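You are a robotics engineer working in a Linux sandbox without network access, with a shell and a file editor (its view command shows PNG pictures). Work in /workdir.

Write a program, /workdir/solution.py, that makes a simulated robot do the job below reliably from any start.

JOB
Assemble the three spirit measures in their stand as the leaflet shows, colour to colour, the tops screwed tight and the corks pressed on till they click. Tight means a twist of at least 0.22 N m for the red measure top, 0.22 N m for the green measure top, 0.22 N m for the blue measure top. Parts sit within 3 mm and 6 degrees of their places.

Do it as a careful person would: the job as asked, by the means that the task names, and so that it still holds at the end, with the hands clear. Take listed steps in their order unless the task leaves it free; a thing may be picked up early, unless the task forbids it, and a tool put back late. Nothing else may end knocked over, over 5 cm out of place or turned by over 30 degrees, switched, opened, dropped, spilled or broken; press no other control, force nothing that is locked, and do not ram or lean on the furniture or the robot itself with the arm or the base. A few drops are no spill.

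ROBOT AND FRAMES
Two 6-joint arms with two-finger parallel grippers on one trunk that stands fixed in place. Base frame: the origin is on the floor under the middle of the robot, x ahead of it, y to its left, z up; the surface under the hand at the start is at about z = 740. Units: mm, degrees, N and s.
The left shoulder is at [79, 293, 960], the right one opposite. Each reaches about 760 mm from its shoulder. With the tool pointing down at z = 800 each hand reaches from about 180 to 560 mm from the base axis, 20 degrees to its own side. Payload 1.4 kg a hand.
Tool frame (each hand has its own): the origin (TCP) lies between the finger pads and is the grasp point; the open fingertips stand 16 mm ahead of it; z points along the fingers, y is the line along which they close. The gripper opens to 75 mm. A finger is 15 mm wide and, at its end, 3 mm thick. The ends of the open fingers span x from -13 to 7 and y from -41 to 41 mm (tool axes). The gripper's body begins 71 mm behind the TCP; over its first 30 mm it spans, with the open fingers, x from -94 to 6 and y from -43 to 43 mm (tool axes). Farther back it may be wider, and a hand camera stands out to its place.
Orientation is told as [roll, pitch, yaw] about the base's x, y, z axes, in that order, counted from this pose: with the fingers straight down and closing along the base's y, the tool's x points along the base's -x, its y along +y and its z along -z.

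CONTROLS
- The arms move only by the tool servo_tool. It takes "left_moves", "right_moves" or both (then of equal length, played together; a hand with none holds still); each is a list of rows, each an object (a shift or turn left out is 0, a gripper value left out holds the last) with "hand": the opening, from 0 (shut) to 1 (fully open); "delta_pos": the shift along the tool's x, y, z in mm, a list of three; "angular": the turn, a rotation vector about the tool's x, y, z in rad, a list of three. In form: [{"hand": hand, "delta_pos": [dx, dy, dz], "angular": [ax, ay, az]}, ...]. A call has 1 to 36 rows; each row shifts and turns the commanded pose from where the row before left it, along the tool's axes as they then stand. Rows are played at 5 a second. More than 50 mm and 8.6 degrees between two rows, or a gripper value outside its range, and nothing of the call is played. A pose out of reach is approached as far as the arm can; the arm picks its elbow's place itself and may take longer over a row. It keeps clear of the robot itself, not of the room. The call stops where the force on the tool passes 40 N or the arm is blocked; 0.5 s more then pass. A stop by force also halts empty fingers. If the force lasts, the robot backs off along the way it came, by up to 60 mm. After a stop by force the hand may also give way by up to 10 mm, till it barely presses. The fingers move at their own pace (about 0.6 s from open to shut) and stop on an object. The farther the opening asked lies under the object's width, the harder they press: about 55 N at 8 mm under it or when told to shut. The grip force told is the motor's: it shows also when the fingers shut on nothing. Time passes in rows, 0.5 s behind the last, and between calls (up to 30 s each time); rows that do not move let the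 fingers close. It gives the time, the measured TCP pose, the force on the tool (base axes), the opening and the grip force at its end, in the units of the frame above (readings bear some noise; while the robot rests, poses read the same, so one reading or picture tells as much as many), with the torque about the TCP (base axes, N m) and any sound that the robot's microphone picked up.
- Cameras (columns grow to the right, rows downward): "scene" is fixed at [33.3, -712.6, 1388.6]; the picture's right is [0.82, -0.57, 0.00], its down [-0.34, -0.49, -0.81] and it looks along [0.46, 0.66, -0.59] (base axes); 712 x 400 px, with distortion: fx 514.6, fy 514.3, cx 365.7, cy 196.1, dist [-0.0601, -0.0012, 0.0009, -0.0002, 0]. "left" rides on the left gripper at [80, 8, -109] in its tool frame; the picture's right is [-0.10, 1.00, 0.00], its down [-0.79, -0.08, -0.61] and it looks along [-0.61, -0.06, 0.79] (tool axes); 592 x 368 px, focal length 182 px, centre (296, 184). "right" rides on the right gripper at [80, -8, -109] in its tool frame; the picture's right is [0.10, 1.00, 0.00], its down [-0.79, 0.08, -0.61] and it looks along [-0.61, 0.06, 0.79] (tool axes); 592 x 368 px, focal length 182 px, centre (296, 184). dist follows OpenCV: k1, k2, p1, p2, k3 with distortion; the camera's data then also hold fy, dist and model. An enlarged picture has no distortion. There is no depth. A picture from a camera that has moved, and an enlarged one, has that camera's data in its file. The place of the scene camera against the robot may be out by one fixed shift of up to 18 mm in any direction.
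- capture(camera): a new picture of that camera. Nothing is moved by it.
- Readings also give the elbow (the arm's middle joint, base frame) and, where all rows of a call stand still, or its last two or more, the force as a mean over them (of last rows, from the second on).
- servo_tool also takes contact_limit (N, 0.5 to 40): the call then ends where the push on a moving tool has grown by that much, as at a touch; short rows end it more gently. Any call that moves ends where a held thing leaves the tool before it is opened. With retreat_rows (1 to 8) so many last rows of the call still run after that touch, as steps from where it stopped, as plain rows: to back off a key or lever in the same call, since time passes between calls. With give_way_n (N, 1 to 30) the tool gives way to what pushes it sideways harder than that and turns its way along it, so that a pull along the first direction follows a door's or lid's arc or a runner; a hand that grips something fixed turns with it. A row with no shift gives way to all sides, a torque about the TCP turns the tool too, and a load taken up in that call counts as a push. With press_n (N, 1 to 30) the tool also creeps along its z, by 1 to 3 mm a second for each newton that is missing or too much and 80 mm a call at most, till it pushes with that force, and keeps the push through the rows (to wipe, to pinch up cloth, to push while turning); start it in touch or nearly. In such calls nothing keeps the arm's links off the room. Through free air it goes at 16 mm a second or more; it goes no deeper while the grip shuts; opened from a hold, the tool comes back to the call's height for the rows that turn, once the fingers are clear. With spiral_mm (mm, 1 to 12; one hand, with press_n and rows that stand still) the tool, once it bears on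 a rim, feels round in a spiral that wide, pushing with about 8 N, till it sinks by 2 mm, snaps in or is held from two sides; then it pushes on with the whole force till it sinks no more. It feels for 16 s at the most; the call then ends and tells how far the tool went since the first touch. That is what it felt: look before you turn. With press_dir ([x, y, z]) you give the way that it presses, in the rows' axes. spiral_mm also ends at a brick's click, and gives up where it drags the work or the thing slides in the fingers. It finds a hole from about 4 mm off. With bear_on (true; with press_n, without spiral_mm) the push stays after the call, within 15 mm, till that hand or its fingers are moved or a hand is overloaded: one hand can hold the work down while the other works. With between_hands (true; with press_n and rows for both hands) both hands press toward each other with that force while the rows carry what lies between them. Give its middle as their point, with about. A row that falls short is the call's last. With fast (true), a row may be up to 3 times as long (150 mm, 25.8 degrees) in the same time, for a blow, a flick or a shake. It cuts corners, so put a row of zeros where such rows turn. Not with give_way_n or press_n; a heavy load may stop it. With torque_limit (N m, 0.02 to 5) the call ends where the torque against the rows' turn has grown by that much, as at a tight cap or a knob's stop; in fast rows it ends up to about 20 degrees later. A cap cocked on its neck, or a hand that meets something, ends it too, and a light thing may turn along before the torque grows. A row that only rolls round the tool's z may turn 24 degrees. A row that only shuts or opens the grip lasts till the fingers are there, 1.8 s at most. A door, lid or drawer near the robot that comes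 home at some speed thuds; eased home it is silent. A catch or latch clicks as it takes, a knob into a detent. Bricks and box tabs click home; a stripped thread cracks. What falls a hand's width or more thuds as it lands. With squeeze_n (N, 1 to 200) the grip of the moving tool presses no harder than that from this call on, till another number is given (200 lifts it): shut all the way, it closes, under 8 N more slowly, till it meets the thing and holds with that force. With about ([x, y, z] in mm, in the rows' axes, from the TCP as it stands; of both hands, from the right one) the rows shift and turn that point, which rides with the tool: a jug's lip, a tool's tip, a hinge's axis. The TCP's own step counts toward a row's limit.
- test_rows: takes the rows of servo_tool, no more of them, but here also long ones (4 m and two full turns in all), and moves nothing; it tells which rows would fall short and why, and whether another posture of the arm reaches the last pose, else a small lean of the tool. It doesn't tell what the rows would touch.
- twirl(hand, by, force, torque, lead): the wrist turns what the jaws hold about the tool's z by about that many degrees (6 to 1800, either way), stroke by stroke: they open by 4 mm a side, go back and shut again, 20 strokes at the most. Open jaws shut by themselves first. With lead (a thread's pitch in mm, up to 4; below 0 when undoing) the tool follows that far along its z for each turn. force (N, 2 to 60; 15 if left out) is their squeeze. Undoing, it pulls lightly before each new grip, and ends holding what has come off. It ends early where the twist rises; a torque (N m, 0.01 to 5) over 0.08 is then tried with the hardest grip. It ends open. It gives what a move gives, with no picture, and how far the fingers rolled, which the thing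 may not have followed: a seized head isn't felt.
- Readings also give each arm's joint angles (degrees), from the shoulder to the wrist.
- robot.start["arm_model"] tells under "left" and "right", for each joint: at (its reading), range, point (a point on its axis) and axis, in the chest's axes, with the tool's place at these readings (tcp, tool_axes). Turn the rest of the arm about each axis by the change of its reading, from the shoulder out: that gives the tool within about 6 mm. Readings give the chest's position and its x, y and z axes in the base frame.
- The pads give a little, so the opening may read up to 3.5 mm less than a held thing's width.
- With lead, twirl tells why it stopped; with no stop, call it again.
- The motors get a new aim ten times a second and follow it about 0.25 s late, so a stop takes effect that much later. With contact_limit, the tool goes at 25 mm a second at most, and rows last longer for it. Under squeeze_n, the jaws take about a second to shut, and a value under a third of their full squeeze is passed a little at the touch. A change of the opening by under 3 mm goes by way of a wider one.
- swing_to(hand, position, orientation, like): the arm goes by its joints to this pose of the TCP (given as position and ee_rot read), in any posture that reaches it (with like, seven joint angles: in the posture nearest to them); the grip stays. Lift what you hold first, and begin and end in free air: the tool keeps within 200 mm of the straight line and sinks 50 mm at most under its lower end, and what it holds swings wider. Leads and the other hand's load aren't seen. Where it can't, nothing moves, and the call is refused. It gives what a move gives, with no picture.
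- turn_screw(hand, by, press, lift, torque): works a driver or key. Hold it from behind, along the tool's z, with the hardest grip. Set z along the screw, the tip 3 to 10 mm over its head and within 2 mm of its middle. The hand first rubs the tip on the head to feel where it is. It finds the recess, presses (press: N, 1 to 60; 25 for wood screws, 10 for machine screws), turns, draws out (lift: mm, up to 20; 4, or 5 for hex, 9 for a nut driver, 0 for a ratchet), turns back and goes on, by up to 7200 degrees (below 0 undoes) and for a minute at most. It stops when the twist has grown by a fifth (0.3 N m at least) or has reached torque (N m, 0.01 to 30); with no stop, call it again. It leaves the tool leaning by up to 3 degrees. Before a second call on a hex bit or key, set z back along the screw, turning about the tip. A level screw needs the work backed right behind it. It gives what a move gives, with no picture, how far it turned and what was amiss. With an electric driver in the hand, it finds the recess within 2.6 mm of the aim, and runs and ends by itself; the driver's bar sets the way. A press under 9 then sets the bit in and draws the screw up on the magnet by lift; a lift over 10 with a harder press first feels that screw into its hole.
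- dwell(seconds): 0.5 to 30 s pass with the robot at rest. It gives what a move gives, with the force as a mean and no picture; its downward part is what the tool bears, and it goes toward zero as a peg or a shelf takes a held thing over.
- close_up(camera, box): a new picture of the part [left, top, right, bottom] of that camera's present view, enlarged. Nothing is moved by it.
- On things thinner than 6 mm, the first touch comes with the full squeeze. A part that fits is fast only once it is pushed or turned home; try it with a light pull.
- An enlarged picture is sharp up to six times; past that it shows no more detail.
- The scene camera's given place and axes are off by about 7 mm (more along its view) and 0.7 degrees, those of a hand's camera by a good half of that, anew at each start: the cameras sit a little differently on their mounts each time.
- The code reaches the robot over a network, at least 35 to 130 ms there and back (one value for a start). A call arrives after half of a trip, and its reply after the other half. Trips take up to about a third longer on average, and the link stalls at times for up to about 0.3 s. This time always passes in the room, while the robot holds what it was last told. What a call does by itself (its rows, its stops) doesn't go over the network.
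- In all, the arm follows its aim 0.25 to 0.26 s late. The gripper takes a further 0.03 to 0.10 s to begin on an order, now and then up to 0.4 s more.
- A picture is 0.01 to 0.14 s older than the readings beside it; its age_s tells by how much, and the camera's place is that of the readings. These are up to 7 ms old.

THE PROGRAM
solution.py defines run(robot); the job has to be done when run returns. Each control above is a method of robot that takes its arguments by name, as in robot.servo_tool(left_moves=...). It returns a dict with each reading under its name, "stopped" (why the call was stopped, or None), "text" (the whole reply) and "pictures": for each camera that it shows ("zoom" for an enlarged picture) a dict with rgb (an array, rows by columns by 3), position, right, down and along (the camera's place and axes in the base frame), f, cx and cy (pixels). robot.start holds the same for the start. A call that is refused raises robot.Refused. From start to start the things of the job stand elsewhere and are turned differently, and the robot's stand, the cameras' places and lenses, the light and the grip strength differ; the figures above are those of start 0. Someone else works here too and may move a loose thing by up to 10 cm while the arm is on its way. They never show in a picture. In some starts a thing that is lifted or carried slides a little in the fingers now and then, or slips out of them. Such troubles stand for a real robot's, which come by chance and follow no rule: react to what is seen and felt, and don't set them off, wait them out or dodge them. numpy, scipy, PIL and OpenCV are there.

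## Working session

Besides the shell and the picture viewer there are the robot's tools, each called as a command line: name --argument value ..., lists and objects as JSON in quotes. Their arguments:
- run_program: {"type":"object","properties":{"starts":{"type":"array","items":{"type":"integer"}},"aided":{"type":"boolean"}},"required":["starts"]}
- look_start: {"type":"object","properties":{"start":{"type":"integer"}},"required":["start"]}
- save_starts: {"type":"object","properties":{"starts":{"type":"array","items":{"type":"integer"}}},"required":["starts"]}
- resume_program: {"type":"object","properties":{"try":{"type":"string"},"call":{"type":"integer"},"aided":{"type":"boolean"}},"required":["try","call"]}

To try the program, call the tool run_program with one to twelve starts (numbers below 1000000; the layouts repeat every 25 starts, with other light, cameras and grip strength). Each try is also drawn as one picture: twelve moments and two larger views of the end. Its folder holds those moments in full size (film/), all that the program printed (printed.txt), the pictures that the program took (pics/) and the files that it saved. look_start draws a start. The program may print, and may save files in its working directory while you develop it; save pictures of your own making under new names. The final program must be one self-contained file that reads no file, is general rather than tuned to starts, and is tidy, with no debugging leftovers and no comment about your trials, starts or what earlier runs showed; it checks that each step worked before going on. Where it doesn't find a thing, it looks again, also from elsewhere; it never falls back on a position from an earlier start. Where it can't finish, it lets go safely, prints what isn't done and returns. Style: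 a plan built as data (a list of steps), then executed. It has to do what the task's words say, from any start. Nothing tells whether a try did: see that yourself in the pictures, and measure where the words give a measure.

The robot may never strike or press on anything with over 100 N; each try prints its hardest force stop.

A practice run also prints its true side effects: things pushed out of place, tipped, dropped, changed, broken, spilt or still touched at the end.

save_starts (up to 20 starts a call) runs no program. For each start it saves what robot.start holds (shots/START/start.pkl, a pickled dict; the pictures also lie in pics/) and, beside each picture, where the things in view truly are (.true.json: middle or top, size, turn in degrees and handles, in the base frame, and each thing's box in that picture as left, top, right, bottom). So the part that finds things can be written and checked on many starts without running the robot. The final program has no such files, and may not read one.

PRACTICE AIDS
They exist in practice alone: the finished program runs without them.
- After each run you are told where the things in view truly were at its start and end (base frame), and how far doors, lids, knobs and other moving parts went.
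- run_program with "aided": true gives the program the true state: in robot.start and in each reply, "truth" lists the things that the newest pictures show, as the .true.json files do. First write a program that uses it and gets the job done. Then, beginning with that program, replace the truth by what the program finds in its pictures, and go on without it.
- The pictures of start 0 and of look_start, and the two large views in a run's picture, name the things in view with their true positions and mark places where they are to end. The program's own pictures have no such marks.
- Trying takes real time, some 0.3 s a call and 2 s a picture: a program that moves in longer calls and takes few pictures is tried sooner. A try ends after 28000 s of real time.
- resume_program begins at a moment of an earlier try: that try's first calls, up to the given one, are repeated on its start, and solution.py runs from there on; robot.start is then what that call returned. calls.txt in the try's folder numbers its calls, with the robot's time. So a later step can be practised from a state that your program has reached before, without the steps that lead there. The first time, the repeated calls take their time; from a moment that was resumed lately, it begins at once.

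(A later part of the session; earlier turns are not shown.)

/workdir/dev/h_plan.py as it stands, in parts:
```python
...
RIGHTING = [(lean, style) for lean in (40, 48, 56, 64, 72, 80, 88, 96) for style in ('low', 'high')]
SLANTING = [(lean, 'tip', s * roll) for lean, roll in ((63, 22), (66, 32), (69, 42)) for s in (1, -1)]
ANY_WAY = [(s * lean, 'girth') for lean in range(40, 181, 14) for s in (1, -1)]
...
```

```bash
cd /workdir; cat dev/k_fit.py dev/l_main.py dev/dbg.py
```

```text
# ---------------------------------------------------------------- putting the measures together
AIM_WITHIN = {'body': 0.7, 'spool': 0.4, 'glass': 0.8, 'top': 0.4, 'cork': 0.5}
CHAMFER = {'body': 2.2, 'spool': 1.2, 'glass': 2.0, 'top': 1.2, 'cork': 1.5}      # how deep the way in is narrowest
RESTS_OVER = {'top': 4.2, 'cork': 2.5}       # above home, before it is screwed or pressed
SETTLES = {'body': 4.0, 'spool': 4.0, 'glass': 1.8}      # from so high above home it goes down by itself
BIASES = (0.0, -0.7, 0.7, 0.0, -1.4, 1.4)    # where to try along the line of sight, which a picture tells least well
IN_STAND = (4, 4, 3, 0.5, 0.5, 2)
TIGHT = 0.42                                 # N m beyond the joints' friction; 0.22 is asked for


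class Fitter(Handler):
    """Puts the parts in place, screws the tops and presses the corks."""

    def __init__(self, robot):
        super().__init__(robot)
        self.base = Pose()                   # the frame of the measure worked on, as it was last seen
        self.rod_offset = np.zeros(3)        # of the rod's tip from the axis of the glass round it

    def see_pocket(self, arm, colour):
        pocket = self.room.pocket(colour)
        view = self.look(arm, pocket(block(45, 50, -5, 12)))
        view.screens = [screen for screen in view.screens if screen[0] is not STAND]
        fit = locate(view, STAND, self.room.stand, (4, 4, 3, 0.5, 0.5, 1), 6)
        P('   stand sup %.2f' % fit.support, fit.pose.t - self.room.stand.t, np.degrees(rotlog(fit.pose.R @ self.room.stand.R.T))) #D
        if fit.support < SEEN:
            raise Stuck('the stand is not seen')
        return fit.pose * self.room.stand.inv() * pocket

    def see_base(self, arm, part):
        """The frame of the part's measure, on the floor of its pocket, as told by what the part goes onto."""
        if part.kind == 'body':
            return self.see_pocket(arm, part.colour)
        under = self.room.parts[{'top': 'glass', 'cork': 'top'}.get(part.kind, 'body'), part.colour]
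        if part.kind == 'glass':      # the glass hides much of the body, so the stand has to tell how far off it is
            inside = upright(self.room.pocket(part.colour).inv() * under.pose)
            expected = self.see_pocket(arm, part.colour) * Pose(inside.R, inside.t * [0.7, 0.7, 0])
            fit = self.see(arm, under, expected, (1.5, 1.5, 0.02, 0.3, 0.3, 2), 3, [(10, BOSS + 5)])
        else:
            spans = [(15, BOSS + 5), (under.height - 25, np.inf)] if part.kind == 'spool' else [(0, np.inf)]
            fit = self.see(arm, under, under.pose, IN_STAND, 7, spans)
        if fit.support < SEEN:
            raise Stuck(f'the {under} is not seen in its place')
        return fit.pose.nudged(self.rod_offset * (part.kind == 'top')) * Pose(t=-UP * seat(under)[0])

    def see_rod(self, arm, top):
        """The glass has some play round the rod, so the rod's tip is looked for by itself."""
        self.rod_offset = np.zeros(3)
        expected = self.see_base(arm, top) * Pose(t=UP * seat(top)[1])
        view = self.look(arm, expected(block(6, 6, -9, 1)), self.room.measure(top.colour)[:3])
        fit = locate(view, ROD_TIP, expected, (1.2, 1.2, 0.02, 0.1, 0.1, 0.1), 3)
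        P('   rod sup %.2f' % fit.support, fit.count, fit.pose.t - expected.t, 'ray', unit(expected.t - view.pose.t)) #D
        LOG.append(('rod', pack(view), fit.pose.R, fit.pose.t, expected.t)) #D
        if fit.support > SEEN:
            self.rod_offset = fit.pose.t - expected.t

    def see_both(self, arm):
        """The frame of the held part's measure, and the part's own pose."""
        now = self.see_held(arm)
        self.base = self.see_base(arm, arm.held)
        return self.base, now

    def line_up(self, arm, like, bias):
        """Brings the held part to just above where a dip of the shoulder takes it in. Gives the measure's frame."""
        part, within = arm.held, AIM_WITHIN[arm.held.kind]
        for attempt in range(7):
            base, now = self.see_both(arm)
            base, slant = base.nudged(bias * unit(now.t - arm.camera().t)), arm.slant(now.t)
            goal = self.tool_for(arm, base * Pose(t=UP * seat(part)[1]), like).nudged(CHAMFER[part.kind] * np.r_[slant, 0])
            place = goal * arm.grasp
            shift, turn = place.t - now.t, np.degrees(np.linalg.norm(rotlog(place.R @ now.R.T)))
            miss = np.linalg.norm(shift[:2] - slant * shift[2])
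            P('  align', shift[:2] - slant * shift[2], 'gap %.1f' % -shift[2], np.degrees(rotlog(place.R @ now.R.T))) #D
            gone_in = shift[2] > 1.7 and np.linalg.norm(shift[:2]) < 2.5 and part.kind != 'body'
            if gone_in or (miss < within * (1 + 0.15 * attempt) and -7 < shift[2] < -0.5 and turn < 2.2 + 0.1 * attempt):
                return base
            hover = 4.0 * np.r_[slant, 1]
            if np.linalg.norm(shift + hover) > 5 or turn > 3:
                self.shift(arm, goal.nudged(hover + UP), 40)
            elif shift[2] > -0.5:
                arm.dip(-4, now.t)
            slack = (0.5 * within, 1.8, 1.0, 1.0 if part.kind == 'body' else 5.0)
            arm.settle(goal.nudged(hover), place.t + hover, slack, 12, slant, place.t[2])
        raise Stuck(f'the {part} could not be lined up')

    def height(self, arm):
        base, now = self.see_both(arm)
        P('  at', base.inv()(now.t) - UP * seat(arm.held)[0], 'tilt %.1f' % angle_between(base.axis, now.axis), 'F', arm.reply[arm.side + '_contact_force']) #D
        return base.inv()(now.t)[2]

    def insert(self, arm, like):
        """Tries the held part on, lightly, till it is seen to have gone in and down."""
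        part, entry = arm.held, seat(arm.held)[1]
        inside = -0.6 if part.kind == 'body' else -1.7
        untried, tried = list(BIASES), []
        while untried and len(tried) < 8:
            tried.append(untried.pop(0))
            base = self.line_up(arm, like, tried[-1])
            point = (arm.tool() * arm.grasp).t
            arm.dip(max(base.inv()(point)[2] - entry + 6, 1), point)
            over = self.height(arm) - entry
            if inside < over < -0.9:
                arm.dip(7, point)
                over = self.height(arm) - entry
            P('  DIP', part.kind, 'bias %.1f over %.1f' % (tried[-1], over), 'IN' if over < inside else 'MISS') #D
            if over >= inside:
                arm.dip(-5, point)
            elif self.lower(arm, base, like):
                return
            else:
                P('  NOT DOWN') #D
                self.shift(arm, self.tool_for(arm, base * Pose(t=UP * (entry + 5)), like), 30)
            told = max(over / unit(point - arm.camera().t)[2], -2.5)      # a touch too high tells the bias
            if over > 0.3 and min(abs(told - bias) for bias in tried) > 0.5:
                untried.insert(0, told)
        raise Stuck(f'the {part} does not go in')

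    def lower(self, arm, base, like):
        """Takes the held part straight down, pressing a little more each time. Whether it got there."""
        part = arm.held
        rest = seat(part)[0] + RESTS_OVER.get(part.kind, 0)
        for deeper in (0.5, 2, 4, 7):
            if deeper > 0.5 or base.inv()((arm.tool() * arm.grasp).t)[2] > rest + 1.5:
                self.shift(arm, self.tool_for(arm, base * Pose(t=UP * (rest - deeper)), like), 30, free=False)
            over = self.height(arm) - rest
            if over < 1.3:
                break
        return over < SETTLES.get(part.kind, 1.3)

    def press(self, arm):
        """Pushes the held cork down, a little harder each time, till it clicks."""
        q = arm.links.copy()
        for push in (3, 5, 7, 10, 13, 16):
            if 'snap' not in arm.heard:
                arm.play([q + arm.friction.lag(q, 0) + arm.strain(q, arm.grasp.t, push)] * 4)
                P('  press', push, rd(arm)) #D
        arm.relax()
        if 'snap' not in arm.heard and self.height(arm) > seat(arm.held)[0] + 0.7:
            raise Stuck(f'the {arm.held} does not click')

    def sits(self, arm, part, slack=0.0):
        """Whether a part is seen in its place; notes its pose."""
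        fit = self.see(arm, part, part.pose, (3, 3, 3, 2, 2, 3), 6, [(0, BOSS + 5 if part.kind == 'body' else np.inf)])
        if fit.support < SEEN:
            return False
        inside = self.see_base(arm, part).inv() * fit.pose
        off, tilt = inside.t - UP * seat(part)[0], angle_between(inside.axis, UP)
        P('  SITS', part, off, 'tilt %.1f' % tilt) #D
        part.pose = self.room.pocket(part.colour) * inside
        highest = 1.6 + slack + RESTS_OVER['top'] * (part.kind == 'top')
        return np.linalg.norm(off[:2]) < 3 + slack and -2 - slack < off[2] < highest and tilt < 3.5

    def fit(self, kind, colour):
        part = self.room.parts[kind, colour]
        if part.place == 'stand':
            if self.sits_from_afar(part):
                return
            part.place = 'table'
        arm = self.fetch(part)
        P('FIT', part, arm.reply['clock']) #D
        like = self.planner.fitting_pose(arm)
        part.failed.append(like)
        self.go(arm, like.nudged(UP * (seat(part)[2] - seat(part)[0])))
        arm.heard.clear()
        if kind == 'top':
            self.see_rod(arm, part)
        if kind == 'glass':
            self.shift(arm, self.tool_for(arm, self.see_both(arm)[0] * Pose(t=UP * (BOSS + HOVER)), like), 50)
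        self.insert(arm, like)
        if kind == 'cork':
            self.press(arm)
        part.failed.pop()
        self.let_go(arm, 'stand')
        sits = self.sits(arm, part)
        self.withdraw(arm, part)
        if not sits:
            raise Stuck(f'the {part} does not sit in its place')

    def sits_from_afar(self, part, slack=0.5):
        arm, eyes = self.nearer(part.pose.t), []
        for _ in range(3):
            self.watch(arm, part.pose(part.block(0, 50)), (190, 230), eyes, (14, 27, 40))
            eyes.append(arm.camera().t)
            if self.sits(arm, part, slack):
                return True
        return False

    def see_top(self, arm, top):
        """Notes where the top stands; gives the gap between it and its glass."""
        fit = self.see(arm, top, top.pose, (4, 4, 3, 1, 1, 3), 7)
        if fit.support < SEEN or angle_between(fit.pose.axis, UP) > 5:
            raise Stuck(f'the {top} is not seen upright in its place')
        top.pose = Pose(t=fit.pose.t)
        return self.see_base(arm, top).inv()(fit.pose.t)[2] - seat(top)[0]

    def arc(self, arm, start, axis, degrees, sink=0.0):
        """The joint path that turns the tool clockwise about an upright axis."""
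        shares = eased(int(abs(degrees) / 7.5) + 1)
        return [arm.joints(start.nudged(-UP * sink * share, -UP * np.radians(degrees * share), axis)) for share in shares]

    def tighten(self, arm, top, degrees, idle):
        """Turns on in small steps and feels for the twist. Gives the twist beyond the idle readings."""
        start, angle, twist = arm.tool(), 0.0, 0.0
        while angle < degrees and twist < TIGHT:
            angle += 9.0 if twist < 0.1 else 3.0
            arm.follow(self.arc(arm, start, top.pose.t, angle, 1.0)[-1:], 2, False)
            twist = arm.twist() - (np.median(idle) if idle else 0.15)
            idle += [arm.twist()] if twist < 0.08 else []
            P('    turn %.0f twist %.2f' % (angle, twist), rd(arm)) #D
            if arm.reply['stopped']:
                break
        return twist

    def screw(self, colour):
        """Screws a top down stroke by stroke: with a light grip while it runs free, with a firm one at the end."""
        top = self.room.parts['top', colour]
        arm, hold, first, last = self.planner.screwing(top)
        P('SCREW', colour, arm.side, 'lean %.0f' % np.degrees(np.arccos(-hold.pose.axis[2])), first, last, arm.reply['clock']) #D
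        stroke, run, idle, twists = first - last, 0.0, [], []

        def grip_at(heading):
            return Pose(t=top.pose.t) * turned(heading) * hold.pose

        self.go(arm, grip_at(first).nudged(UP * 40), hold.width + 16)
        self.see_top(arm, top)
        self.shift(arm, grip_at(first), 60)
        while max(twists, default=0) < TIGHT and sum(twist > 0.3 for twist in twists) < 3:
            gap = self.see_top(arm, top)
            P('  STROKE run %.0f gap %.2f' % (run, gap), grip_at(first).t - arm.tool().t) #D
            if run > 2600:
                raise Stuck(f'the {top} does not get tight')
            if np.linalg.norm(grip_at(first)(PAD) - arm.tool()(PAD)) > 1.2:
                arm.settle(grip_at(first), grip_at(first)(PAD), (0.6, 0.8, 1.0, 3.0), 4)
            near = gap < 1.4 or run > 780
            arm.grip(0, squeeze_n=50 if near else 6)
            arm.wait(3)
            if not arm.grips(hold.width):
                raise Stuck(f'the fingers missed the {top}')
            if near:
                twists.append(self.tighten(arm, top, stroke, idle))
            else:
                arm.follow(self.arc(arm, arm.tool(), top.pose.t, stroke, 1.3), free=False)
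                idle.append(arm.twist())
                P('    end', rd(arm)) #D
            run += stroke
            arm.grip(hold.width + 16)
            if arm.adrift:
                arm.swing(arm.q)
            done = np.degrees(rotlog(grip_at(first).R @ arm.tool().R.T)[2])
            arm.follow(self.arc(arm, grip_at(first - done), top.pose.t, -done))
        gap = self.see_top(arm, top)
        P('  TIGHT', twists, 'gap %.2f' % gap) #D
        self.withdraw(arm, top)
        if gap > 1.2:
            raise Stuck(f'the {top} has jammed before it was down')

    def inspect(self, colour):
        """Looks once more whether a measure stands in its pocket with its cork on."""
        for kind in ('body', 'cork'):
            if not self.sits_from_afar(self.room.parts[kind, colour], 1.5):
                raise Stuck(f'the {colour} {kind} is not seen in its place')

    def on_thread(self, arm):
        """Whether the held top is so far down on its rod that lifting it would lift the measure."""
        x, y, z = self.base.inv()((arm.tool() * arm.grasp).t)
        return np.hypot(x, y) < 3 and z < seat(arm.held)[1] - 1.7

    def recover(self):
        """After a step has gone wrong: opens an empty hand and lifts the hand clear."""
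        arm = self.active
        if arm is None:
            return
        arm.relax()
        if arm.held and arm.gap < max(arm.width - 9, 2.5):
            arm.held.pose, arm.held.place, arm.held = arm.tool() * arm.grasp, 'unknown', None
        if arm.held and arm.held.kind == 'top' and self.on_thread(arm):
            self.let_go(arm, 'stand')
        elif not arm.held:
            arm.grip(min(arm.gap + 14, OPEN))
        up = raised(arm, arm.tool(), min(arm.tool().t[2] + 90, 920))
        if up:
            arm.move(up, 50)

    def clear(self):
        """Sets down what is still held, and takes the hands away."""
        if self.active and self.active.held:
            self.set_down(self.active)
        if self.active:
            self.go(self.active, parking(self.active.side))


# ---------------------------------------------------------------- the job
def plan():
    """The steps in the leaflet's order: (title, what it needs, what it gives, method, arguments)."""
    steps = [('finding the stand and the parts', None, 'map', 'survey', ()),
             ('fetching the parts that would be shut in', 'map', 'room', 'make_room', ())]
    last = dict.fromkeys(COLOURS, 'map')
    for kind, colour in itertools.product(KINDS, COLOURS):
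        steps.append((f'fitting the {kind} of the {colour} measure', last[colour], (kind, colour), 'fit', (kind, colour)))
        last[colour] = kind, colour
        if kind == 'top':
            steps.append((f'screwing the {colour} top tight', last[colour], ('twist', colour), 'screw', (colour,)))
            last[colour] = 'twist', colour
    steps += [(f'checking the {colour} measure', last[colour], ('check', colour), 'inspect', (colour,)) for colour in COLOURS]
    return steps + [('taking the hands away', None, 'clear', 'clear', ())]


def attempt(job, method, arguments, tries=6):
    """Runs a step till it has worked. Gives None, or what went wrong last."""
    for _ in range(tries):
        try:
            checkpoint(job, '%s %s' % (method, arguments)) #D
            return getattr(job, method)(*arguments)
        except (Stuck, job.robot.Refused) as error:
            trouble = error
            P('TROUBLE', error, job.active and job.active.reply['clock']) #D
            job.recover()
    return trouble


def run(robot):
    robot = Counted(robot) #D
    job, steps, done = Fitter(robot), plan(), {None}
    if 'STATE' in globals(): restore(job, STATE); k = ['%s %s' % s[3:] for s in steps].index(STATE['label']); done |= {s[2] for s in steps[:k]}; steps = steps[k:][:globals().get('STEPS', 99)] #D
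    for title, needs, gives, method, arguments in steps:
        trouble = attempt(job, method, arguments) if needs in done else 'an earlier step failed'
        if trouble:
            print(f'Not done: {title} ({trouble}).')
        else:
            done.add(gives)
        dump() #D
    if all(('check', colour) in done for colour in COLOURS):
        print('The three measures are assembled.')
    P('END', job.active.reply['clock'], robot.n) #D

import pickle,time,base64,zlib
np.set_printoptions(precision=2,suppress=True,linewidth=190)
OUT=open('out.txt','w'); LOG=[]
def P(*a): print(*a,file=OUT,flush=True)
def pack(v): return dict(jpg=cv2.imencode('.jpg',v.rgb,[1,96,cv2.IMWRITE_JPEG_SAMPLING_FACTOR,cv2.IMWRITE_JPEG_SAMPLING_FACTOR_444])[1],R=v.pose.R,t=v.pose.t,f=v.f,c=v.centre+0.5)
def dump(): pickle.dump(LOG,open('log.pkl','wb'))
class Counted:
    def __init__(s,robot,n=0): s.robot,s.n,s.start,s.Refused=robot,n,robot.start,robot.Refused
    def __getattr__(s,name):
        f=getattr(s.robot,name)
        def call(**k):
            s.n+=1
            return f(**k)
        return call
def _p(p): return None if p is None else (p.R.tolist(),p.t.tolist())
def _u(p): return None if p is None else Pose(*p)
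def checkpoint(job,label):
    n=job.arms['left'].robot.n
    st=dict(n=n,label=label,surveyed=job.room.surveyed,active=job.active and job.active.side,stand=_p(job.room.stand),labels=job.room.labels,leaflet=_p(job.room.leaflet),
        parts={k:(_p(p.pose),p.place) for k,p in job.room.parts.items()},
        arms={s:dict(offset=a.offset.tolist(),mount=_p(a.mount),band=a.friction.band.tolist(),doubt=a.friction.doubt.tolist(),links=a.links.tolist(),adrift=a.adrift,hand=a.hand,width=a.width,held=a.held and (a.held.kind,a.held.colour),grasp=_p(a.grasp),aim=a.aim.tolist()) for s,a in job.arms.items()})
    P('CHECKPOINT',n,label,'trims',sum(getattr(a,'trims',0) for a in job.arms.values())); open('state_%d.txt'%n,'w').write(repr(st))
def restore(job,st):
    r=job.room; r.stand,r.labels,r.leaflet,r.surveyed=_u(st['stand']),st['labels'],_u(st['leaflet']),True
    for k,(p,pl) in st['parts'].items(): r.parts[k].pose,r.parts[k].place=_u(p),pl
    for s,d in st['arms'].items():
        a=job.arms[s]; a.offset,a.mount,a.hand,a.grasp,a.aim=np.array(d['offset']),_u(d['mount']),d['hand'],_u(d['grasp']),np.array(d['aim'])
        if 'band' in d: a.friction.band,a.friction.doubt,a.links,a.adrift=np.array(d['band']),np.array(d['doubt']),np.array(d['links']),d['adrift']
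        a.width=d.get('width',0); a.held=d['held'] and r.parts[d['held']]
    job.active=st['active'] and job.arms[st['active']]; job.arms['left'].robot.n=st['n']
def truth(job,*names):
    r=job.arms['left'].robot.capture(camera='scene'); out=[t for n in names for t in r.get('truth',[]) if t['name']==n]
    P('    TRUTH',*['%s %s yaw %s tilt %s;'%(t['name'][-4:],t['centre'],t['yaw'],t['tilt']) for t in out]); return out
def rd(arm):
    r=arm.reply; s=arm.side
    return 'lag %s F %s T %s gap %.1f gf %.1f %s %s'%(np.degrees(arm.aim-arm.q),r[s+'_contact_force'],r[s+'_wrist_torque'],arm.gap,r[s+'_grasp_force'],r['stopped'] or '',{k:v for k,v in r.items() if 'sound' in k or 'heard' in k} or '')
```

```bash
cd /workdir; cat dev/b_vision.py; cat plantest.py
```

```text
# ---------------------------------------------------------------- poses, shapes and edge fitting
TINT = {colour: unit(3 * np.eye(3, dtype=np.float32)[i] - 1) for i, colour in enumerate(('red', 'green', 'blue'))}


class Pose:
    """Axes (columns of R) and origin t of one frame in another."""

    def __init__(self, R=None, t=(0, 0, 0)):
        self.R = np.eye(3) if R is None else np.array(R, float)
        self.t = np.array(t, float)

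    def __mul__(self, other):
        return Pose(self.R @ other.R, self.R @ other.t + self.t)

    def __call__(self, points):
        return np.asarray(points, float) @ self.R.T + self.t

    def inv(self):
        return Pose(self.R.T, -self.R.T @ self.t)

    def nudged(self, shift=(0, 0, 0), turn=(0, 0, 0), about=None):
        about = self.t if about is None else about
        D = rotvec(turn)
        return Pose(D @ self.R, D @ (self.t - about) + about + shift)

    @property
    def axis(self):
        return self.R[:, 2]


def upright(pose):
    """The pose set upright, its turn about its own axis kept."""
    tilt = np.cross(pose.axis, UP)
    return pose.nudged(turn=tilt * np.arctan2(np.linalg.norm(tilt), pose.axis[2]) / max(np.linalg.norm(tilt), 1e-9))


def box_planes(lo, hi):
    return np.c_[np.vstack([np.eye(3), -np.eye(3)]), np.r_[hi, -np.asarray(lo, float)]]


def hull_planes(corners):
    return ConvexHull(np.asarray(corners, float)).equations * [1, 1, 1, -1]


def outline(x0, x1, y0, y1, z):
    c = [(x0, y0, z), (x1, y0, z), (x1, y1, z), (x0, y1, z)]
    return [(c[i], c[(i + 1) % 4]) for i in range(4)]


class Shape:
    """The edges that a thing shows and the solids that hide them, in the thing's own frame.

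    cones: (r0, z0, r1, z1) solids round the z axis; rings: (r, z) circles; lines: (from, to);
    hulls: convex solids as planes; sides: the cones whose outline counts (all, if left out);
    bands: (r, z, way) circles with the thing's colour above (way 1) or below (way -1) them;
    through: circles whose far side shows through the thing.
    """

    def __init__(self, cones=(), rings=(), lines=(), hulls=(), sides=None, bands=(), colour=None, through=()):
        self.cones, self.lines, self.hulls, self.colour = list(cones), list(lines), list(hulls), colour
        self.rings = [band[:2] for band in bands] + list(through) + list(rings)
        self.sides = self.cones if sides is None else list(sides)
        self.ways = np.zeros(len(self.rings) + len(self.lines) + 2 * len(self.sides))
        self.ways[:len(bands)] = [band[2] for band in bands]
        self.behind = np.isin(np.arange(len(self.ways)), len(bands) + np.arange(len(through)))

    def hides(self, points, eye, inset=0.06):
        hidden = np.zeros(len(points), bool)
        d = eye - points
        dz = np.where(np.abs(d[:, 2]) < 1e-9, 1e-9, d[:, 2])
        for r0, z0, r1, z1 in self.cones:
            ta, tb = (z0 + inset - points[:, 2]) / dz, (z1 - inset - points[:, 2]) / dz
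            lo, hi = np.maximum(np.minimum(ta, tb), 0), np.minimum(np.maximum(ta, tb), 1)
            k = (r1 - r0) / (z1 - z0)
            r, dr = r0 - inset + k * (points[:, 2] - z0), k * dz
            a = d[:, 0] ** 2 + d[:, 1] ** 2 - dr ** 2
            b = d[:, 0] * points[:, 0] + d[:, 1] * points[:, 1] - r * dr
            c = points[:, 0] ** 2 + points[:, 1] ** 2 - r ** 2
            t = np.stack([lo, hi, np.clip(-b / np.maximum(a, 1e-9), lo, hi)])
            hidden |= (lo < hi) & ((a * t * t + 2 * b * t + c).min(0) < 0)
        for planes in self.hulls:
            a, b = points @ planes[:, :3].T - planes[:, 3] + inset, d @ planes[:, :3].T
            t = -a / np.where(np.abs(b) < 1e-9, 1e-9, b)
            enter = np.where(b <= -1e-9, t, 0).max(1)
            hidden |= np.maximum(enter, 0) < np.minimum(np.where(b > -1e-9, t, 1).min(1), 1)
        return hidden

    def all_edges(self, eye, counts=None, spacing=1.0):
        """Points on the edges as seen from eye, their tangents and the number of the edge."""
        segments = [np.array(line, float) for line in self.lines]
        toward, far = np.arctan2(eye[1], eye[0]), np.hypot(eye[0], eye[1])
        for r0, z0, r1, z1 in self.sides:
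            half = np.arccos(np.clip((r0 + (r1 - r0) * (eye[2] - z0) / (z1 - z0)) / far, -1, 1))
            for a in (toward - half, toward + half):
                segments.append(np.array([[r * np.cos(a), r * np.sin(a), z] for r, z in ((r0, z0), (r1, z1))]))
        if counts is None:
            lengths = [2 * np.pi * r for r, _ in self.rings] + [np.linalg.norm(b - a) for a, b in segments]
            counts = [max(2, int(length / spacing)) for length in lengths]
        points, tangents = [], []
        for (r, z), n in zip(self.rings, counts):
            a = toward + (np.arange(n) + 0.5) * 2 * np.pi / n
            points.append(np.c_[r * np.cos(a), r * np.sin(a), np.full(n, z)])
            tangents.append(np.c_[-np.sin(a), np.cos(a), np.zeros(n)])
        for (a, b), n in zip(segments, counts[len(self.rings):]):
            points.append(a + (b - a) * ((np.arange(n) + 0.5) / n)[:, None])
            tangents.append(np.tile(unit(b - a), (n, 1)))
        return np.vstack(points), np.vstack(tangents), np.repeat(np.arange(len(counts)), counts)


class View:
    """A picture with its camera's pose (columns: right, down, along) and its edge maps."""

    def __init__(self, rgb, pose, f, cx, cy, screens=()):
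        self.rgb, self.pose, self.f, self.centre = rgb, pose, f, np.array([cx, cy]) - 0.5
        self.size = np.array(rgb.shape[1::-1])
        self.screens = list(screens)      # (shape, pose) of the things that may stand in the way
        self._slopes, self._fields, self._half = {}, {}, None

    def halved(self):
        if self._half is None:
            w, h = self.size // 2
            rgb = cv2.resize(self.rgb[:2 * h, :2 * w].astype(np.float32), (int(w), int(h)), interpolation=cv2.INTER_AREA)
            self._half = View(rgb, self.pose, self.f / 2, *(self.centre + 0.5) / 2)
        self._half.screens = self.screens
        return self._half

    def project(self, points):
        p = (np.asarray(points, float) - self.pose.t) @ self.pose.R
        return p[..., :2] / np.maximum(p[..., 2:], 1e-3) * self.f + self.centre

    def ray(self, pixel):
        p = (np.asarray(pixel, float) - self.centre) / self.f
        return np.concatenate([p, np.ones(p.shape[:-1] + (1,))], -1) @ self.pose.R.T

    def on_level(self, pixel, z):
        d = self.ray(pixel)
        return self.pose.t + d * ((z - self.pose.t[2]) / np.minimum(d[..., 2:], -1e-6))

    def inside(self, pixels, border=3):
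        return ((pixels > border) & (pixels < self.size - 1 - border)).all(-1)

    def scale(self, point):
        """Pixels to a millimetre at this point."""
        return self.f / max((point - self.pose.t) @ self.pose.axis, 20.0)

    def slopes(self, blur):
        """Colour gradients along x and y, in units of the picture's grain."""
        if blur not in self._slopes:
            image = cv2.GaussianBlur(np.sqrt(self.rgb.astype(np.float32) + 6), (0, 0), blur)
            gx, gy = (cv2.Sobel(image, cv2.CV_32F, i, 1 - i, ksize=3) / 8 for i in (1, 0))
            grain = np.median(np.sqrt((gx[::3, ::3] ** 2 + gy[::3, ::3] ** 2).sum(-1))) + 0.012 / blur
            self._slopes[blur] = gx / grain, gy / grain
        return self._slopes[blur]

    def field(self, blur, colour=None):
        """Edge directions as doubled angles or, for a colour, the way to it; of length near 1 on clear edges."""
        if (blur, colour) not in self._fields:
            gx, gy = self.slopes(max(0.8, round(0.6 * blur, 1)))
            xx, yy, xy = (gx * gx).sum(-1), (gy * gy).sum(-1), (gx * gy).sum(-1)
            if colour is None:
                level = 0.5 * (xx + yy + cv2.GaussianBlur(xx + yy, (0, 0), 1.5 * blur)) + 8
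                field = np.dstack([(xx - yy) / level, 2 * xy / level])
            else:
                field = np.dstack([gx @ TINT[colour], gy @ TINT[colour]])
                field = field / np.sqrt((field ** 2).sum(-1) + 0.1 * (xx + yy) + 3)[..., None]
            self._fields[blur, colour] = cv2.GaussianBlur(field, (0, 0), 0.6 * blur)
        return self._fields[blur, colour]

    def hidden(self, points):
        hidden = np.zeros(len(points), bool)
        for other, place in self.screens:
            back = place.inv()
            hidden |= other.hides(back(points), back(self.pose.t), inset=-0.3)
        return hidden

    def edges(self, shape, pose, pixels_apart=5.0):
        """The shape's visible edge points, in its own frame and in the picture, with their normals and numbers.

        The normals of a band point to its colour.
        """
        eye = pose.inv()(self.pose.t)
        points, tangents, which = shape.all_edges(eye, spacing=pixels_apart / self.scale(pose.t))
        world = pose(points)
        u = self.project(world)
        seen = self.inside(u) & ((world - self.pose.t) @ self.pose.axis > 15)
        seen &= (shape.hides(points, eye) == shape.behind[which]) & ~self.hidden(world)
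        along = self.project(world + 0.1 * tangents @ pose.R.T) - u
        length = np.linalg.norm(along, axis=1)
        seen &= length > 0.012 * self.scale(pose.t)
        normals = along[seen][:, ::-1] * [-1, 1] / length[seen, None]
        to_colour = (self.project(world + shape.ways[which, None] * pose.axis) - u)[seen]
        normals[(normals * to_colour).sum(1) < 0] *= -1
        return points[seen], u[seen], normals, which[seen]

    def nearest_edges(self, u, normals, reach, blur=1.0, colour=None, banded=False):
        """For each point the offset along its normal to the likeliest edge, and that edge's weight."""
        steps = np.arange(-np.ceil(reach) - 1, np.ceil(reach) + 1.1, 0.5)
        tangents = normals[:, ::-1] * [1, -1]
        gx, gy = self.slopes(blur)
        across = along = 0
        for aside in (-1.5, 0, 1.5):
            at = (u[:, None] + steps[:, None] * normals[:, None] + aside * tangents[:, None]).astype(np.float32)
            sx, sy = (cv2.remap(g, at, None, cv2.INTER_CUBIC) for g in (gx, gy))
            across = across + (sx * normals[:, :1, None] + sy * normals[:, 1:, None]) / 3
            along = along + (sx * tangents[:, :1, None] + sy * tangents[:, 1:, None]) / 3
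        g, off = np.linalg.norm(across, axis=-1), np.linalg.norm(along, axis=-1)
        mid = g[:, 1:-1]
        peak = (mid >= g[:, :-2]) & (mid > g[:, 2:]) & (off[:, 1:-1] < 0.5 * mid + 0.5)
        peak &= mid > 0.35 * ndimage.maximum_filter1d(g, int(12 * blur) | 1, axis=1)[:, 1:-1]
        if colour:
            peak &= ~banded[:, None] | (across[:, 1:-1] @ TINT[colour] > 0.15 * mid)
        clear = peak * mid ** 2 / (mid ** 2 + 12)
        k = (clear * mid ** 0.25 * np.exp(-0.5 * (steps[1:-1] / (0.7 * reach)) ** 2)).argmax(1)
        i = np.arange(len(u))
        a, b, c = g[i, k], g[i, k + 1], g[i, k + 2]
        return steps[k + 1] + 0.25 * (a - c) / np.minimum(a - 2 * b + c, -1e-6) * peak[i, k], clear[i, k]


def sample(image, pixels):
    """The picture's values at the nearest pixels; zero outside it."""
    i = np.rint(pixels).astype(int)
    ok = ((i >= 0) & (i < image.shape[1::-1])).all(-1)
    return image[i[..., 1] * ok, i[..., 0] * ok] * ok[..., None]


def doubled(normals):
    return np.stack([normals[..., 0] ** 2 - normals[..., 1] ** 2, 2 * normals[..., 0] * normals[..., 1]], -1)


def search(view, shape, poses, reach, spread, keep=3):
    """Slides each pose across the view by up to reach mm, the way its spread allows; the best few as (score, pose)."""
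    firm = 1 / np.array(spread[:3], float) ** 2
    scale = view.scale(poses[0].t)
    blur, n = 1.0 if scale < 2 else 1.4, int(reach * scale) + 1
    fields = [np.pad(view.field(blur, colour), ((n, n), (n, n), (0, 0))) for colour in (None, shape.colour)]
    grid = np.arange(-n, n + 1)
    penalty = 0.04 * (grid[:, None] ** 2 + grid ** 2) / n ** 2
    found = []
    for pose in poses:
        points, u, normals, which = view.edges(shape, pose, 3.0 * blur)
        if len(u) < 14:
            continue
        total, banded = 0, shape.ways[which] != 0
        wanted = np.where(banded[:, None], normals, doubled(normals)).astype(np.float32)
        for (x, y), (c, s), band in zip(np.rint(u).astype(int), wanted, banded):
            patch = fields[int(band)][y:y + 2 * n + 1, x:x + 2 * n + 1]
            total = total + patch[..., 0] * c + patch[..., 1] * s
        total = total / len(u) - penalty
        peaks = np.argwhere(total == ndimage.maximum_filter(total, 5))
        for j, i in peaks[np.argsort(-total[tuple(peaks.T)])[:3]]:
            middle = pose(points.mean(0))
            shift = view.pose.R[:, :2] @ [grid[i], grid[j]] / view.scale(middle)
            ray = middle + shift - view.pose.t
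            found.append((float(total[j, i]), pose.nudged(shift - ray * (shift @ (firm * ray)) / (ray @ (firm * ray)))))
    return sorted(found, key=lambda pair: -pair[0])[:keep]


class Fit:
    """A fitted pose, the share of its edges that the pictures bear out, and the doubt left (mm, rad)."""

    def __init__(self, pose, support, count, covariance):
        self.pose, self.support, self.count, self.covariance = pose, support, count, covariance

    @property
    def doubt(self):
        return float(np.sqrt(np.trace(self.covariance[:3, :3])))


def refine(views, shape, pose, prior, spread, reaches=(6, 4, 3, 2, 1.5, 1.5)):
    """Moves the pose till the shape's edges lie on those of the pictures.

    prior is the pose expected, and spread how far it may be out: three shifts (mm), three turns (degrees).
    """
    stiffness = np.diag(1 / (np.asarray(spread, float) * ([1] * 3 + [np.pi / 180] * 3)) ** 2)
    for reach in reaches:
        rows, gaps, weights = [], [], []
        for view in views:
            points, u, normals, which = view.edges(shape, pose)
            if len(u) == 0:
                continue
            blur = 1.6 if reach > 3.5 else 1.0
            gap, weight = view.nearest_edges(u, normals, reach, blur, shape.colour, shape.ways[which] != 0)
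            world = pose(points)
            p = (world - view.pose.t) @ view.pose.R
            slope = np.c_[normals, -(normals * p[:, :2]).sum(1) / p[:, 2]] * view.f / p[:, 2:] @ view.pose.R.T
            rows.append(np.c_[slope, np.cross(world - pose.t, slope)])
            gaps.append(gap)
            weights.append(weight)
        if sum(map(len, gaps)) < 8:
            return Fit(pose, 0.0, 0, np.linalg.inv(stiffness))
        J, gap, weight = np.vstack(rows), np.concatenate(gaps), np.concatenate(weights)
        drift = np.r_[prior.t - pose.t, rotlog(prior.R @ pose.R.T)]
        step = np.zeros(6)
        for width in (reach, 0.6 * reach, 0.4 * reach, 0.4 * reach):
            w = weight / (1 + ((gap - J @ step) / width) ** 2) ** 2 / (0.7 * reach) ** 2
            information = J.T @ (J * w[:, None]) + stiffness
            step = np.linalg.solve(information, J.T @ (w * gap) + stiffness @ drift)
        pose = pose.nudged(step[:3], step[3:])
    support = float(np.mean(weight * np.exp(-0.5 * ((gap - J @ step) / 0.8) ** 2)))
    return Fit(pose, support, len(gap), np.linalg.inv(information))


def best_fit(fits):
    return max(fits, key=lambda fit: fit.support)


def locate(view, shape, prior, spread, reach, variants=None, keep=6):
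    """Finds the shape within reach mm of the prior pose and fits it, from coarse to fine; if poorly, once more."""
    levels = [view]
    while levels[0].scale(prior.t) > 3.0:
        levels.insert(0, levels[0].halved())
    toward = unit(prior.t - view.pose.t)
    depth = min(1.5 / np.linalg.norm(toward / spread[:3]), 0.04 * np.linalg.norm(prior.t - view.pose.t))
    fits = []
    for chosen, depths in ((levels, (0, -1, 1)), (levels[-1:] if len(levels) < 3 else levels[1:], (-1.4, -0.5, 0.5, 1.4))):
        poses = [pose.nudged(toward * depth * k) for pose in variants or [prior] for k in (depths if depth > 2 else (0,))]
        starts = [pose for _, pose in search(chosen[0], shape, poses, reach, spread, keep)] + [prior]
        rough = [(refine(chosen[:1], shape, start, Pose(start.R, prior.t), spread, (4, 3, 2, 2)), Pose(start.R, prior.t))
                 for start in starts]
        tried = []
        for fit, expected in sorted(rough, key=lambda pair: -pair[0].support):
            if len(tried) < 3 and all(np.abs(view.project(fit.pose.t) - u).max() > 3 for u in tried):
                tried.append(view.project(fit.pose.t))
                for level in chosen[1:]:
                    fit = refine([level], shape, fit.pose, expected, spread, (3, 2))
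                fits.append(refine([view], shape, fit.pose, expected, spread, (2, 1.5, 1.5)))
        if best_fit(fits).support > 0.55 or keep == 1:
            break
    best = best_fit(fits)
    for deeper, tilt in ((1, 0), (-1, 0), (0, 1), (0, -1)) if 0.25 < best.support < 0.62 and keep > 1 else ():
        turn = view.pose.R[:, 0] * np.radians(tilt * min(1.5 * spread[3], 3))
        start = best.pose.nudged(toward * deeper * min(0.6 * depth, 2.5), turn, best.pose(UP * 15))
        start = refine(levels[-2:][:1], shape, start, Pose(best.pose.R, prior.t), spread, (4, 3, 2)).pose
        fits.append(refine([view], shape, start, Pose(best.pose.R, prior.t), spread, (3, 2, 1.5)))
    return best_fit(fits)
import sys; sys.path.insert(0,'dev')
from tools import *
import re
g=load(*[a for a in ALL if a<'i']); globals().update({k:v for k,v in g.items() if k[0]!='_'}); g['P']=lambda *a:None
class R: pass
def layout(s):
    r=R(); r.start=pickle.load(open(f'shots/{s}/start.pkl','rb'))
    arms={k:Arm(r,k) for k in SIGN}; room=Room(); room.surveyed=True
    names={}
    for f in glob.glob(f'shots/{s}/pics/*.true.json'):
        for t in json.load(open(f))['things']: names[t['name'],tuple(t['centre'])]=t
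    sp=iter(COLOURS); XY=[]
    for (n,c),t in names.items():
        kind=[k for k in KINDS if k in n]
        if not kind: continue
        kind=kind[0]; col=next(sp) if kind=='spool' else {'short':'red','medium':'green','tall':'blue'}.get(n.split()[0],n.split()[0])
        p=room.parts[kind,col]; p.pose=Pose(rot(2,np.radians(t['yaw'])),[c[0],c[1],740]); p.place='table'; XY.append(c[:2])
    XY=np.array(XY)
    try: x=[float(v) for v in open(f'runs/008_start{s}/out.txt').read().split('\n')[-3].split(']')[0][1:].split()]; st=Pose(rot(2,np.radians(x[3])),[550+x[0],x[1],740])
    except Exception:
        ys=np.arange(-140,81,5); cl=[np.min(np.linalg.norm(np.maximum(np.abs(XY-[542,y])-[44,162],0),axis=1)) for y in ys]; st=Pose(t=[550,ys[int(np.argmax(cl))],740])
    room.stand=st
    best=None
    for x in (700,720,740):
        for dy in (0,-30,30,-60,60):
            lf=Pose(t=[x,st.t[1]+dy,743]); q=lf.inv()(np.c_[XY,np.full(15,743)]); cl=np.min(np.maximum(-q[:,0],np.abs(q[:,1])-210))
            if best is None or min(cl,45)>best[0]+1: best=min(cl,45),lf
    room.leaflet=best[1]
    return arms,room
if __name__=='__main__':
  for s in eval('np.r_['+sys.argv[1]+']'):
    arms,room=layout(s); pl=Planner(arms,room); out=[]; t0=time.time()
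    order=[room.parts[k,c] for k in KINDS for c in COLOURS]
    def do(m):
        lean=np.degrees(np.arccos(-m.hold.pose.axis[2])); out.append(f"{'*' if m.target else ''}{m.part.colour[0]}{m.part.kind[0]}{m.arm.side[0].upper()}{lean:.0f}:{m.merit:.0f}")
        if m.target: m.part.pose=m.target
        else: m.part.pose=room.pocket(m.part.colour)*Pose(t=UP*seat(m.part)[0]); m.part.place='stand'
    for i,p in enumerate(order):
        later=pl.taking_merit(p,finished=True,without=order[:i])
        if later<3 and pl.taking_merit(p,without=order[:i])>later+1:
            m=pl.to_free_spot(p)
            if m.merit>0: do(m); out[-1]='!'+out[-1]
            else: out.append('!FAIL'+str(p))
    for p in order:
        for _ in range(5):
            try: m=pl.next_move(p)
            except Stuck as e: out.append('<<'+str(e)+'>>'); p.pose=room.pocket(p.colour)*Pose(t=UP*seat(p)[0]); p.place='stand'; break
            do(m)
            if p.place=='stand': break
        if p.kind=='top':
            a,h,h0,h1=pl.screwing(p); out.append(f'[{a.side[0]}{np.degrees(np.arccos(-h.pose.axis[2])):.0f} {h0-h1:.0f}]')
    print(s,'y%.0f'%room.stand.t[1],' '.join(out),'%.0fs'%(time.time()-t0),flush=True)
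```

```bash
cd /workdir; sed -i "s/for lean, roll in ((63, 22), (66, 32), (69, 42)) for s in (1, -1)\]/for lean, roll in ((64, 30), (64, 45), (66, 45), (67, 50)) for s in (1, -1)]/" dev/h_plan.py; grep -n "^SLANTING" dev/h_plan.py; time python3 plantest.py 6
```

```text
10:SLANTING = [(lean, 'tip', s * roll) for lean, roll in ((64, 30), (64, 45), (66, 45), (67, 50)) for s in (1, -1)]
6 y-36 rbL46:9 gbL40:13 bbR22:15 rsL28:14 gsL40:13 *bsL10:14 bsR22:14 rgL28:15 ggR34:14 bgR34:15 rtR40:13 [l35 82] gtR34:13 [r40 82] *btR67:6 btR28:14 [r30 82] rcR40:13 gcR34:14 bcR28:15 11s
real	0m11.619s
user	0m11.261s
sys	0m0.184s
```

```bash
cd /workdir; cat st.py; cat dev/tools.py; cat rb.sh; ls shots | tr '\n' ' '
```

```text
import re,glob,sys,collections,numpy as np
np.set_printoptions(precision=2,suppress=True,linewidth=170)
num=lambda s:[float(x) for x in re.findall(r'-?\d+\.?\d*(?:e-?\d+)?',s)]
KS=('body','spool','glass','top','cork'); D=collections.defaultdict(list)
for f in sorted(sum([glob.glob(f'runs/{a}*/out.txt') for a in sys.argv[1:]],[])):
    ph=k=''; row=[]; na=0
    for l in open(f):
        if l.startswith(('PICK','FIT')): ph=l[:3]; k=[k for k in KS if k in l][0]; na=0; col=re.search('red|green|blue',l)[0]
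        if l.startswith('SCREW'): ph='SCR'; k='top'
        if l.startswith('SET'): ph='SET'
        if 'gripped' in l: ph='HLD'; D['grip off',k].append(np.linalg.norm(num(l)[2:5]))
        m=re.match(r'\s+see (.*) sup (\S+) (\d+)',l)
        if m and ph: D['sup',ph,k,[q for q in KS if q in m[1]][0]].append(float(m[2]))
        if l.startswith('   rod'): D['sup rod'].append(num(l)[0])
        if l.startswith('   stand'): D['sup stand'].append(num(l)[0])
        if l.startswith('  align'): na+=1
        if l.startswith('  at'): at=num(l)
        if l.startswith('  DIP'):
            D['aligns',k].append(na); na=0; D['in',k].append('IN' in l)
            if 'MISS' in l: row.append(f'miss:{col[0]}{k}({num(l)[0]},{num(l)[1]})')
        if l.startswith('  SITS'): v=num(l); D['sits z',k].append(v[2]); D['sits r',k].append(np.hypot(*v[:2])); D['sits tilt',k].append(v[3])
        if l.startswith('  STROKE'): run=num(l)[0]
        if l.startswith('  TIGHT'): row.append('T%d:%.2f/%.1f'%(run,max(num(l.replace('float64','').split('gap')[0])),num(l)[-1]))
        if l.startswith('TROUBLE'): row.append('<'+l[8:60].strip()+'>')
        if l.startswith('END'): row.append(l.strip())
    print(f.split('/')[1],' '.join(row))
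if len(D):
  for k in sorted(D,key=str): print(' '.join(k) if isinstance(k,tuple) else k,len(D[k]),'%.2f'%np.mean(D[k]) if k[0]=='in' else np.percentile(D[k],[0,5,50,95,100]))
import sys,pickle,json,glob,os,time
import numpy as np, cv2
np.set_printoptions(precision=2,suppress=True,linewidth=170)
def load(*names):
    g={}
    src=''.join(open(f'/workdir/dev/{n}.py').read() for n in names)
    open('/tmp/_joined.py','w').write(src)
    exec(compile(src,'/tmp/_joined.py','exec'),g)
    return g
def draw(view,items,scale=1.0,flip=True,text=''):
    im=np.ascontiguousarray(view.rgb[:,:,::-1]); im=np.clip(im*(1.0 if im.mean()>110 else 110/im.mean()),0,255).astype('u1')
    im=cv2.resize(im,None,fx=scale,fy=scale,interpolation=cv2.INTER_CUBIC if scale>1 else cv2.INTER_AREA)
    for shape,pose in items:
        P,u,n,w=view.edges(shape,pose,4/scale)
        if not len(u): continue
        g,wt=view.nearest_edges(u,n,2,1.0,shape.colour,shape.ways[w]!=0)
        for p,gg,ww in zip(u,g,wt):
            c=(0,255,0) if abs(gg)<0.9 and ww>0.3 else (0,0,255)
            x,y=np.rint((p+0.5)*scale-0.5).astype(int); im[max(y,0):y+1,max(x,0):x+1]=c
            if scale<=1.5: im[y:y+2,x:x+1]=c
            else: im[y:y+2,x:x+2]=c
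    if flip: im=np.ascontiguousarray(im[::-1,::-1])
    cv2.putText(im,text,(3,12),0,0.42,(0,255,255),1)
    return im
def mont(ims,cols,fn='/workdir/pics/m.png'):
    H=max(i.shape[0] for i in ims); W=max(i.shape[1] for i in ims)
    ims=[cv2.copyMakeBorder(i,0,H-i.shape[0],0,W-i.shape[1],0) for i in ims]
    while len(ims)%cols: ims.append(ims[0]*0)
    cv2.imwrite(fn,np.vstack([np.hstack(ims[i:i+cols]) for i in range(0,len(ims),cols)]))
def mkview(g,c):
    R=np.array([c['right'],c['down'],c['along']],float).T; U,_,V=np.linalg.svd(R)
    return g['View'](c['rgb'],g['Pose'](U@V,c['position']),c['f'],c['cx'],c['cy'])
def readpic(fn):
    c=json.load(open(fn[:-4]+'.json')); c['rgb']=cv2.imread(fn)[:,:,::-1].copy(); return c
def fitdims(g,make,D,free,obs,rounds=5,verbose=True):
    """obs: list of [view,pose,extra]; make(D,extra)->Shape. Refines the free dimensions and the poses."""
    for it in range(rounds):
        reach=[3,2.5,2,1.5,1.5,1.5,1.5,1.5][it]
        H=np.zeros((len(free),)*2); b=np.zeros(len(free)); sup=[]
        for o in obs:
            v,pose,ex=o; sh=make(D,ex)
            F=g['refine']([v],sh,pose,pose,[20]*3+[10]*3,reaches=(reach,reach)); o[1]=pose=F.pose; sup.append(F.support)
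            P,u,n,w=v.edges(sh,pose)
            if len(u)<10: continue
            gap,wt=v.nearest_edges(u,n,reach,1.0,sh.colour,sh.ways[w]!=0); wt=wt/(1+(gap/(0.5*reach))**2)**2
            eye=pose.inv()(v.pose.t); A,_,wh=sh.all_edges(eye,spacing=5/v.scale(pose.t)); cnt=np.bincount(wh).tolist()
            from scipy.spatial import cKDTree
            idx=cKDTree(A).query(P)[1]
            W=pose(P); p=(W-v.pose.t)@v.pose.R
            sl=np.c_[n,-(n*p[:,:2]).sum(1)/p[:,2]]*v.f/p[:,2:]@v.pose.R.T
            Jp=np.c_[sl,np.cross(W-pose.t,sl)]
            Jd=[]
            for k in free:
                E=dict(D);E[k]+=0.01
                Jd.append((((make(E,ex).all_edges(eye,cnt)[0]-A)[idx]@pose.R.T)*sl).sum(1)/0.01)
            Jd=np.array(Jd).T
            Hpp=Jp.T@(Jp*wt[:,None])+np.diag([1e-3]*3+[1]*3); Hpd=Jp.T@(Jd*wt[:,None]); S=np.linalg.solve(Hpp,Hpd)
            H+=Jd.T@(Jd*wt[:,None])-Hpd.T@S; b+=Jd.T@(wt*gap)-S.T@(Jp.T@(wt*gap))
        H+=np.eye(len(free))*2; st=np.linalg.solve(H,b)
        for k,s in zip(free,st): D[k]+=float(s)
    if verbose: print('support',np.round(np.mean(sup),3),{k:f'{D[k]:.2f}~{s:.2f}' for k,s in zip(free,np.sqrt(np.diag(np.linalg.inv(H))))})
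    return D
ALL=[os.path.basename(f)[:-3] for f in sorted(glob.glob('/workdir/dev/[a-z]_*.py'))]
def unpack(g,d): return g['View'](d['rgb'] if 'rgb' in d else cv2.imdecode(d['jpg'],1),g['Pose'](d['R'],d['t']),d['f'],*d['c'])
#!/bin/bash
# rb.sh run call [steps] : build with a saved state
cd /workdir; echo "STATE=$(cat runs/$1/state_$2.txt)" > /tmp/state.py; echo "STEPS=${3:-99}" >> /tmp/state.py; ./build.sh /tmp/state.py
0 1 10 11 12 13 14 15 16 17 18 19 2 3 4 5 6 7 8 9 
```

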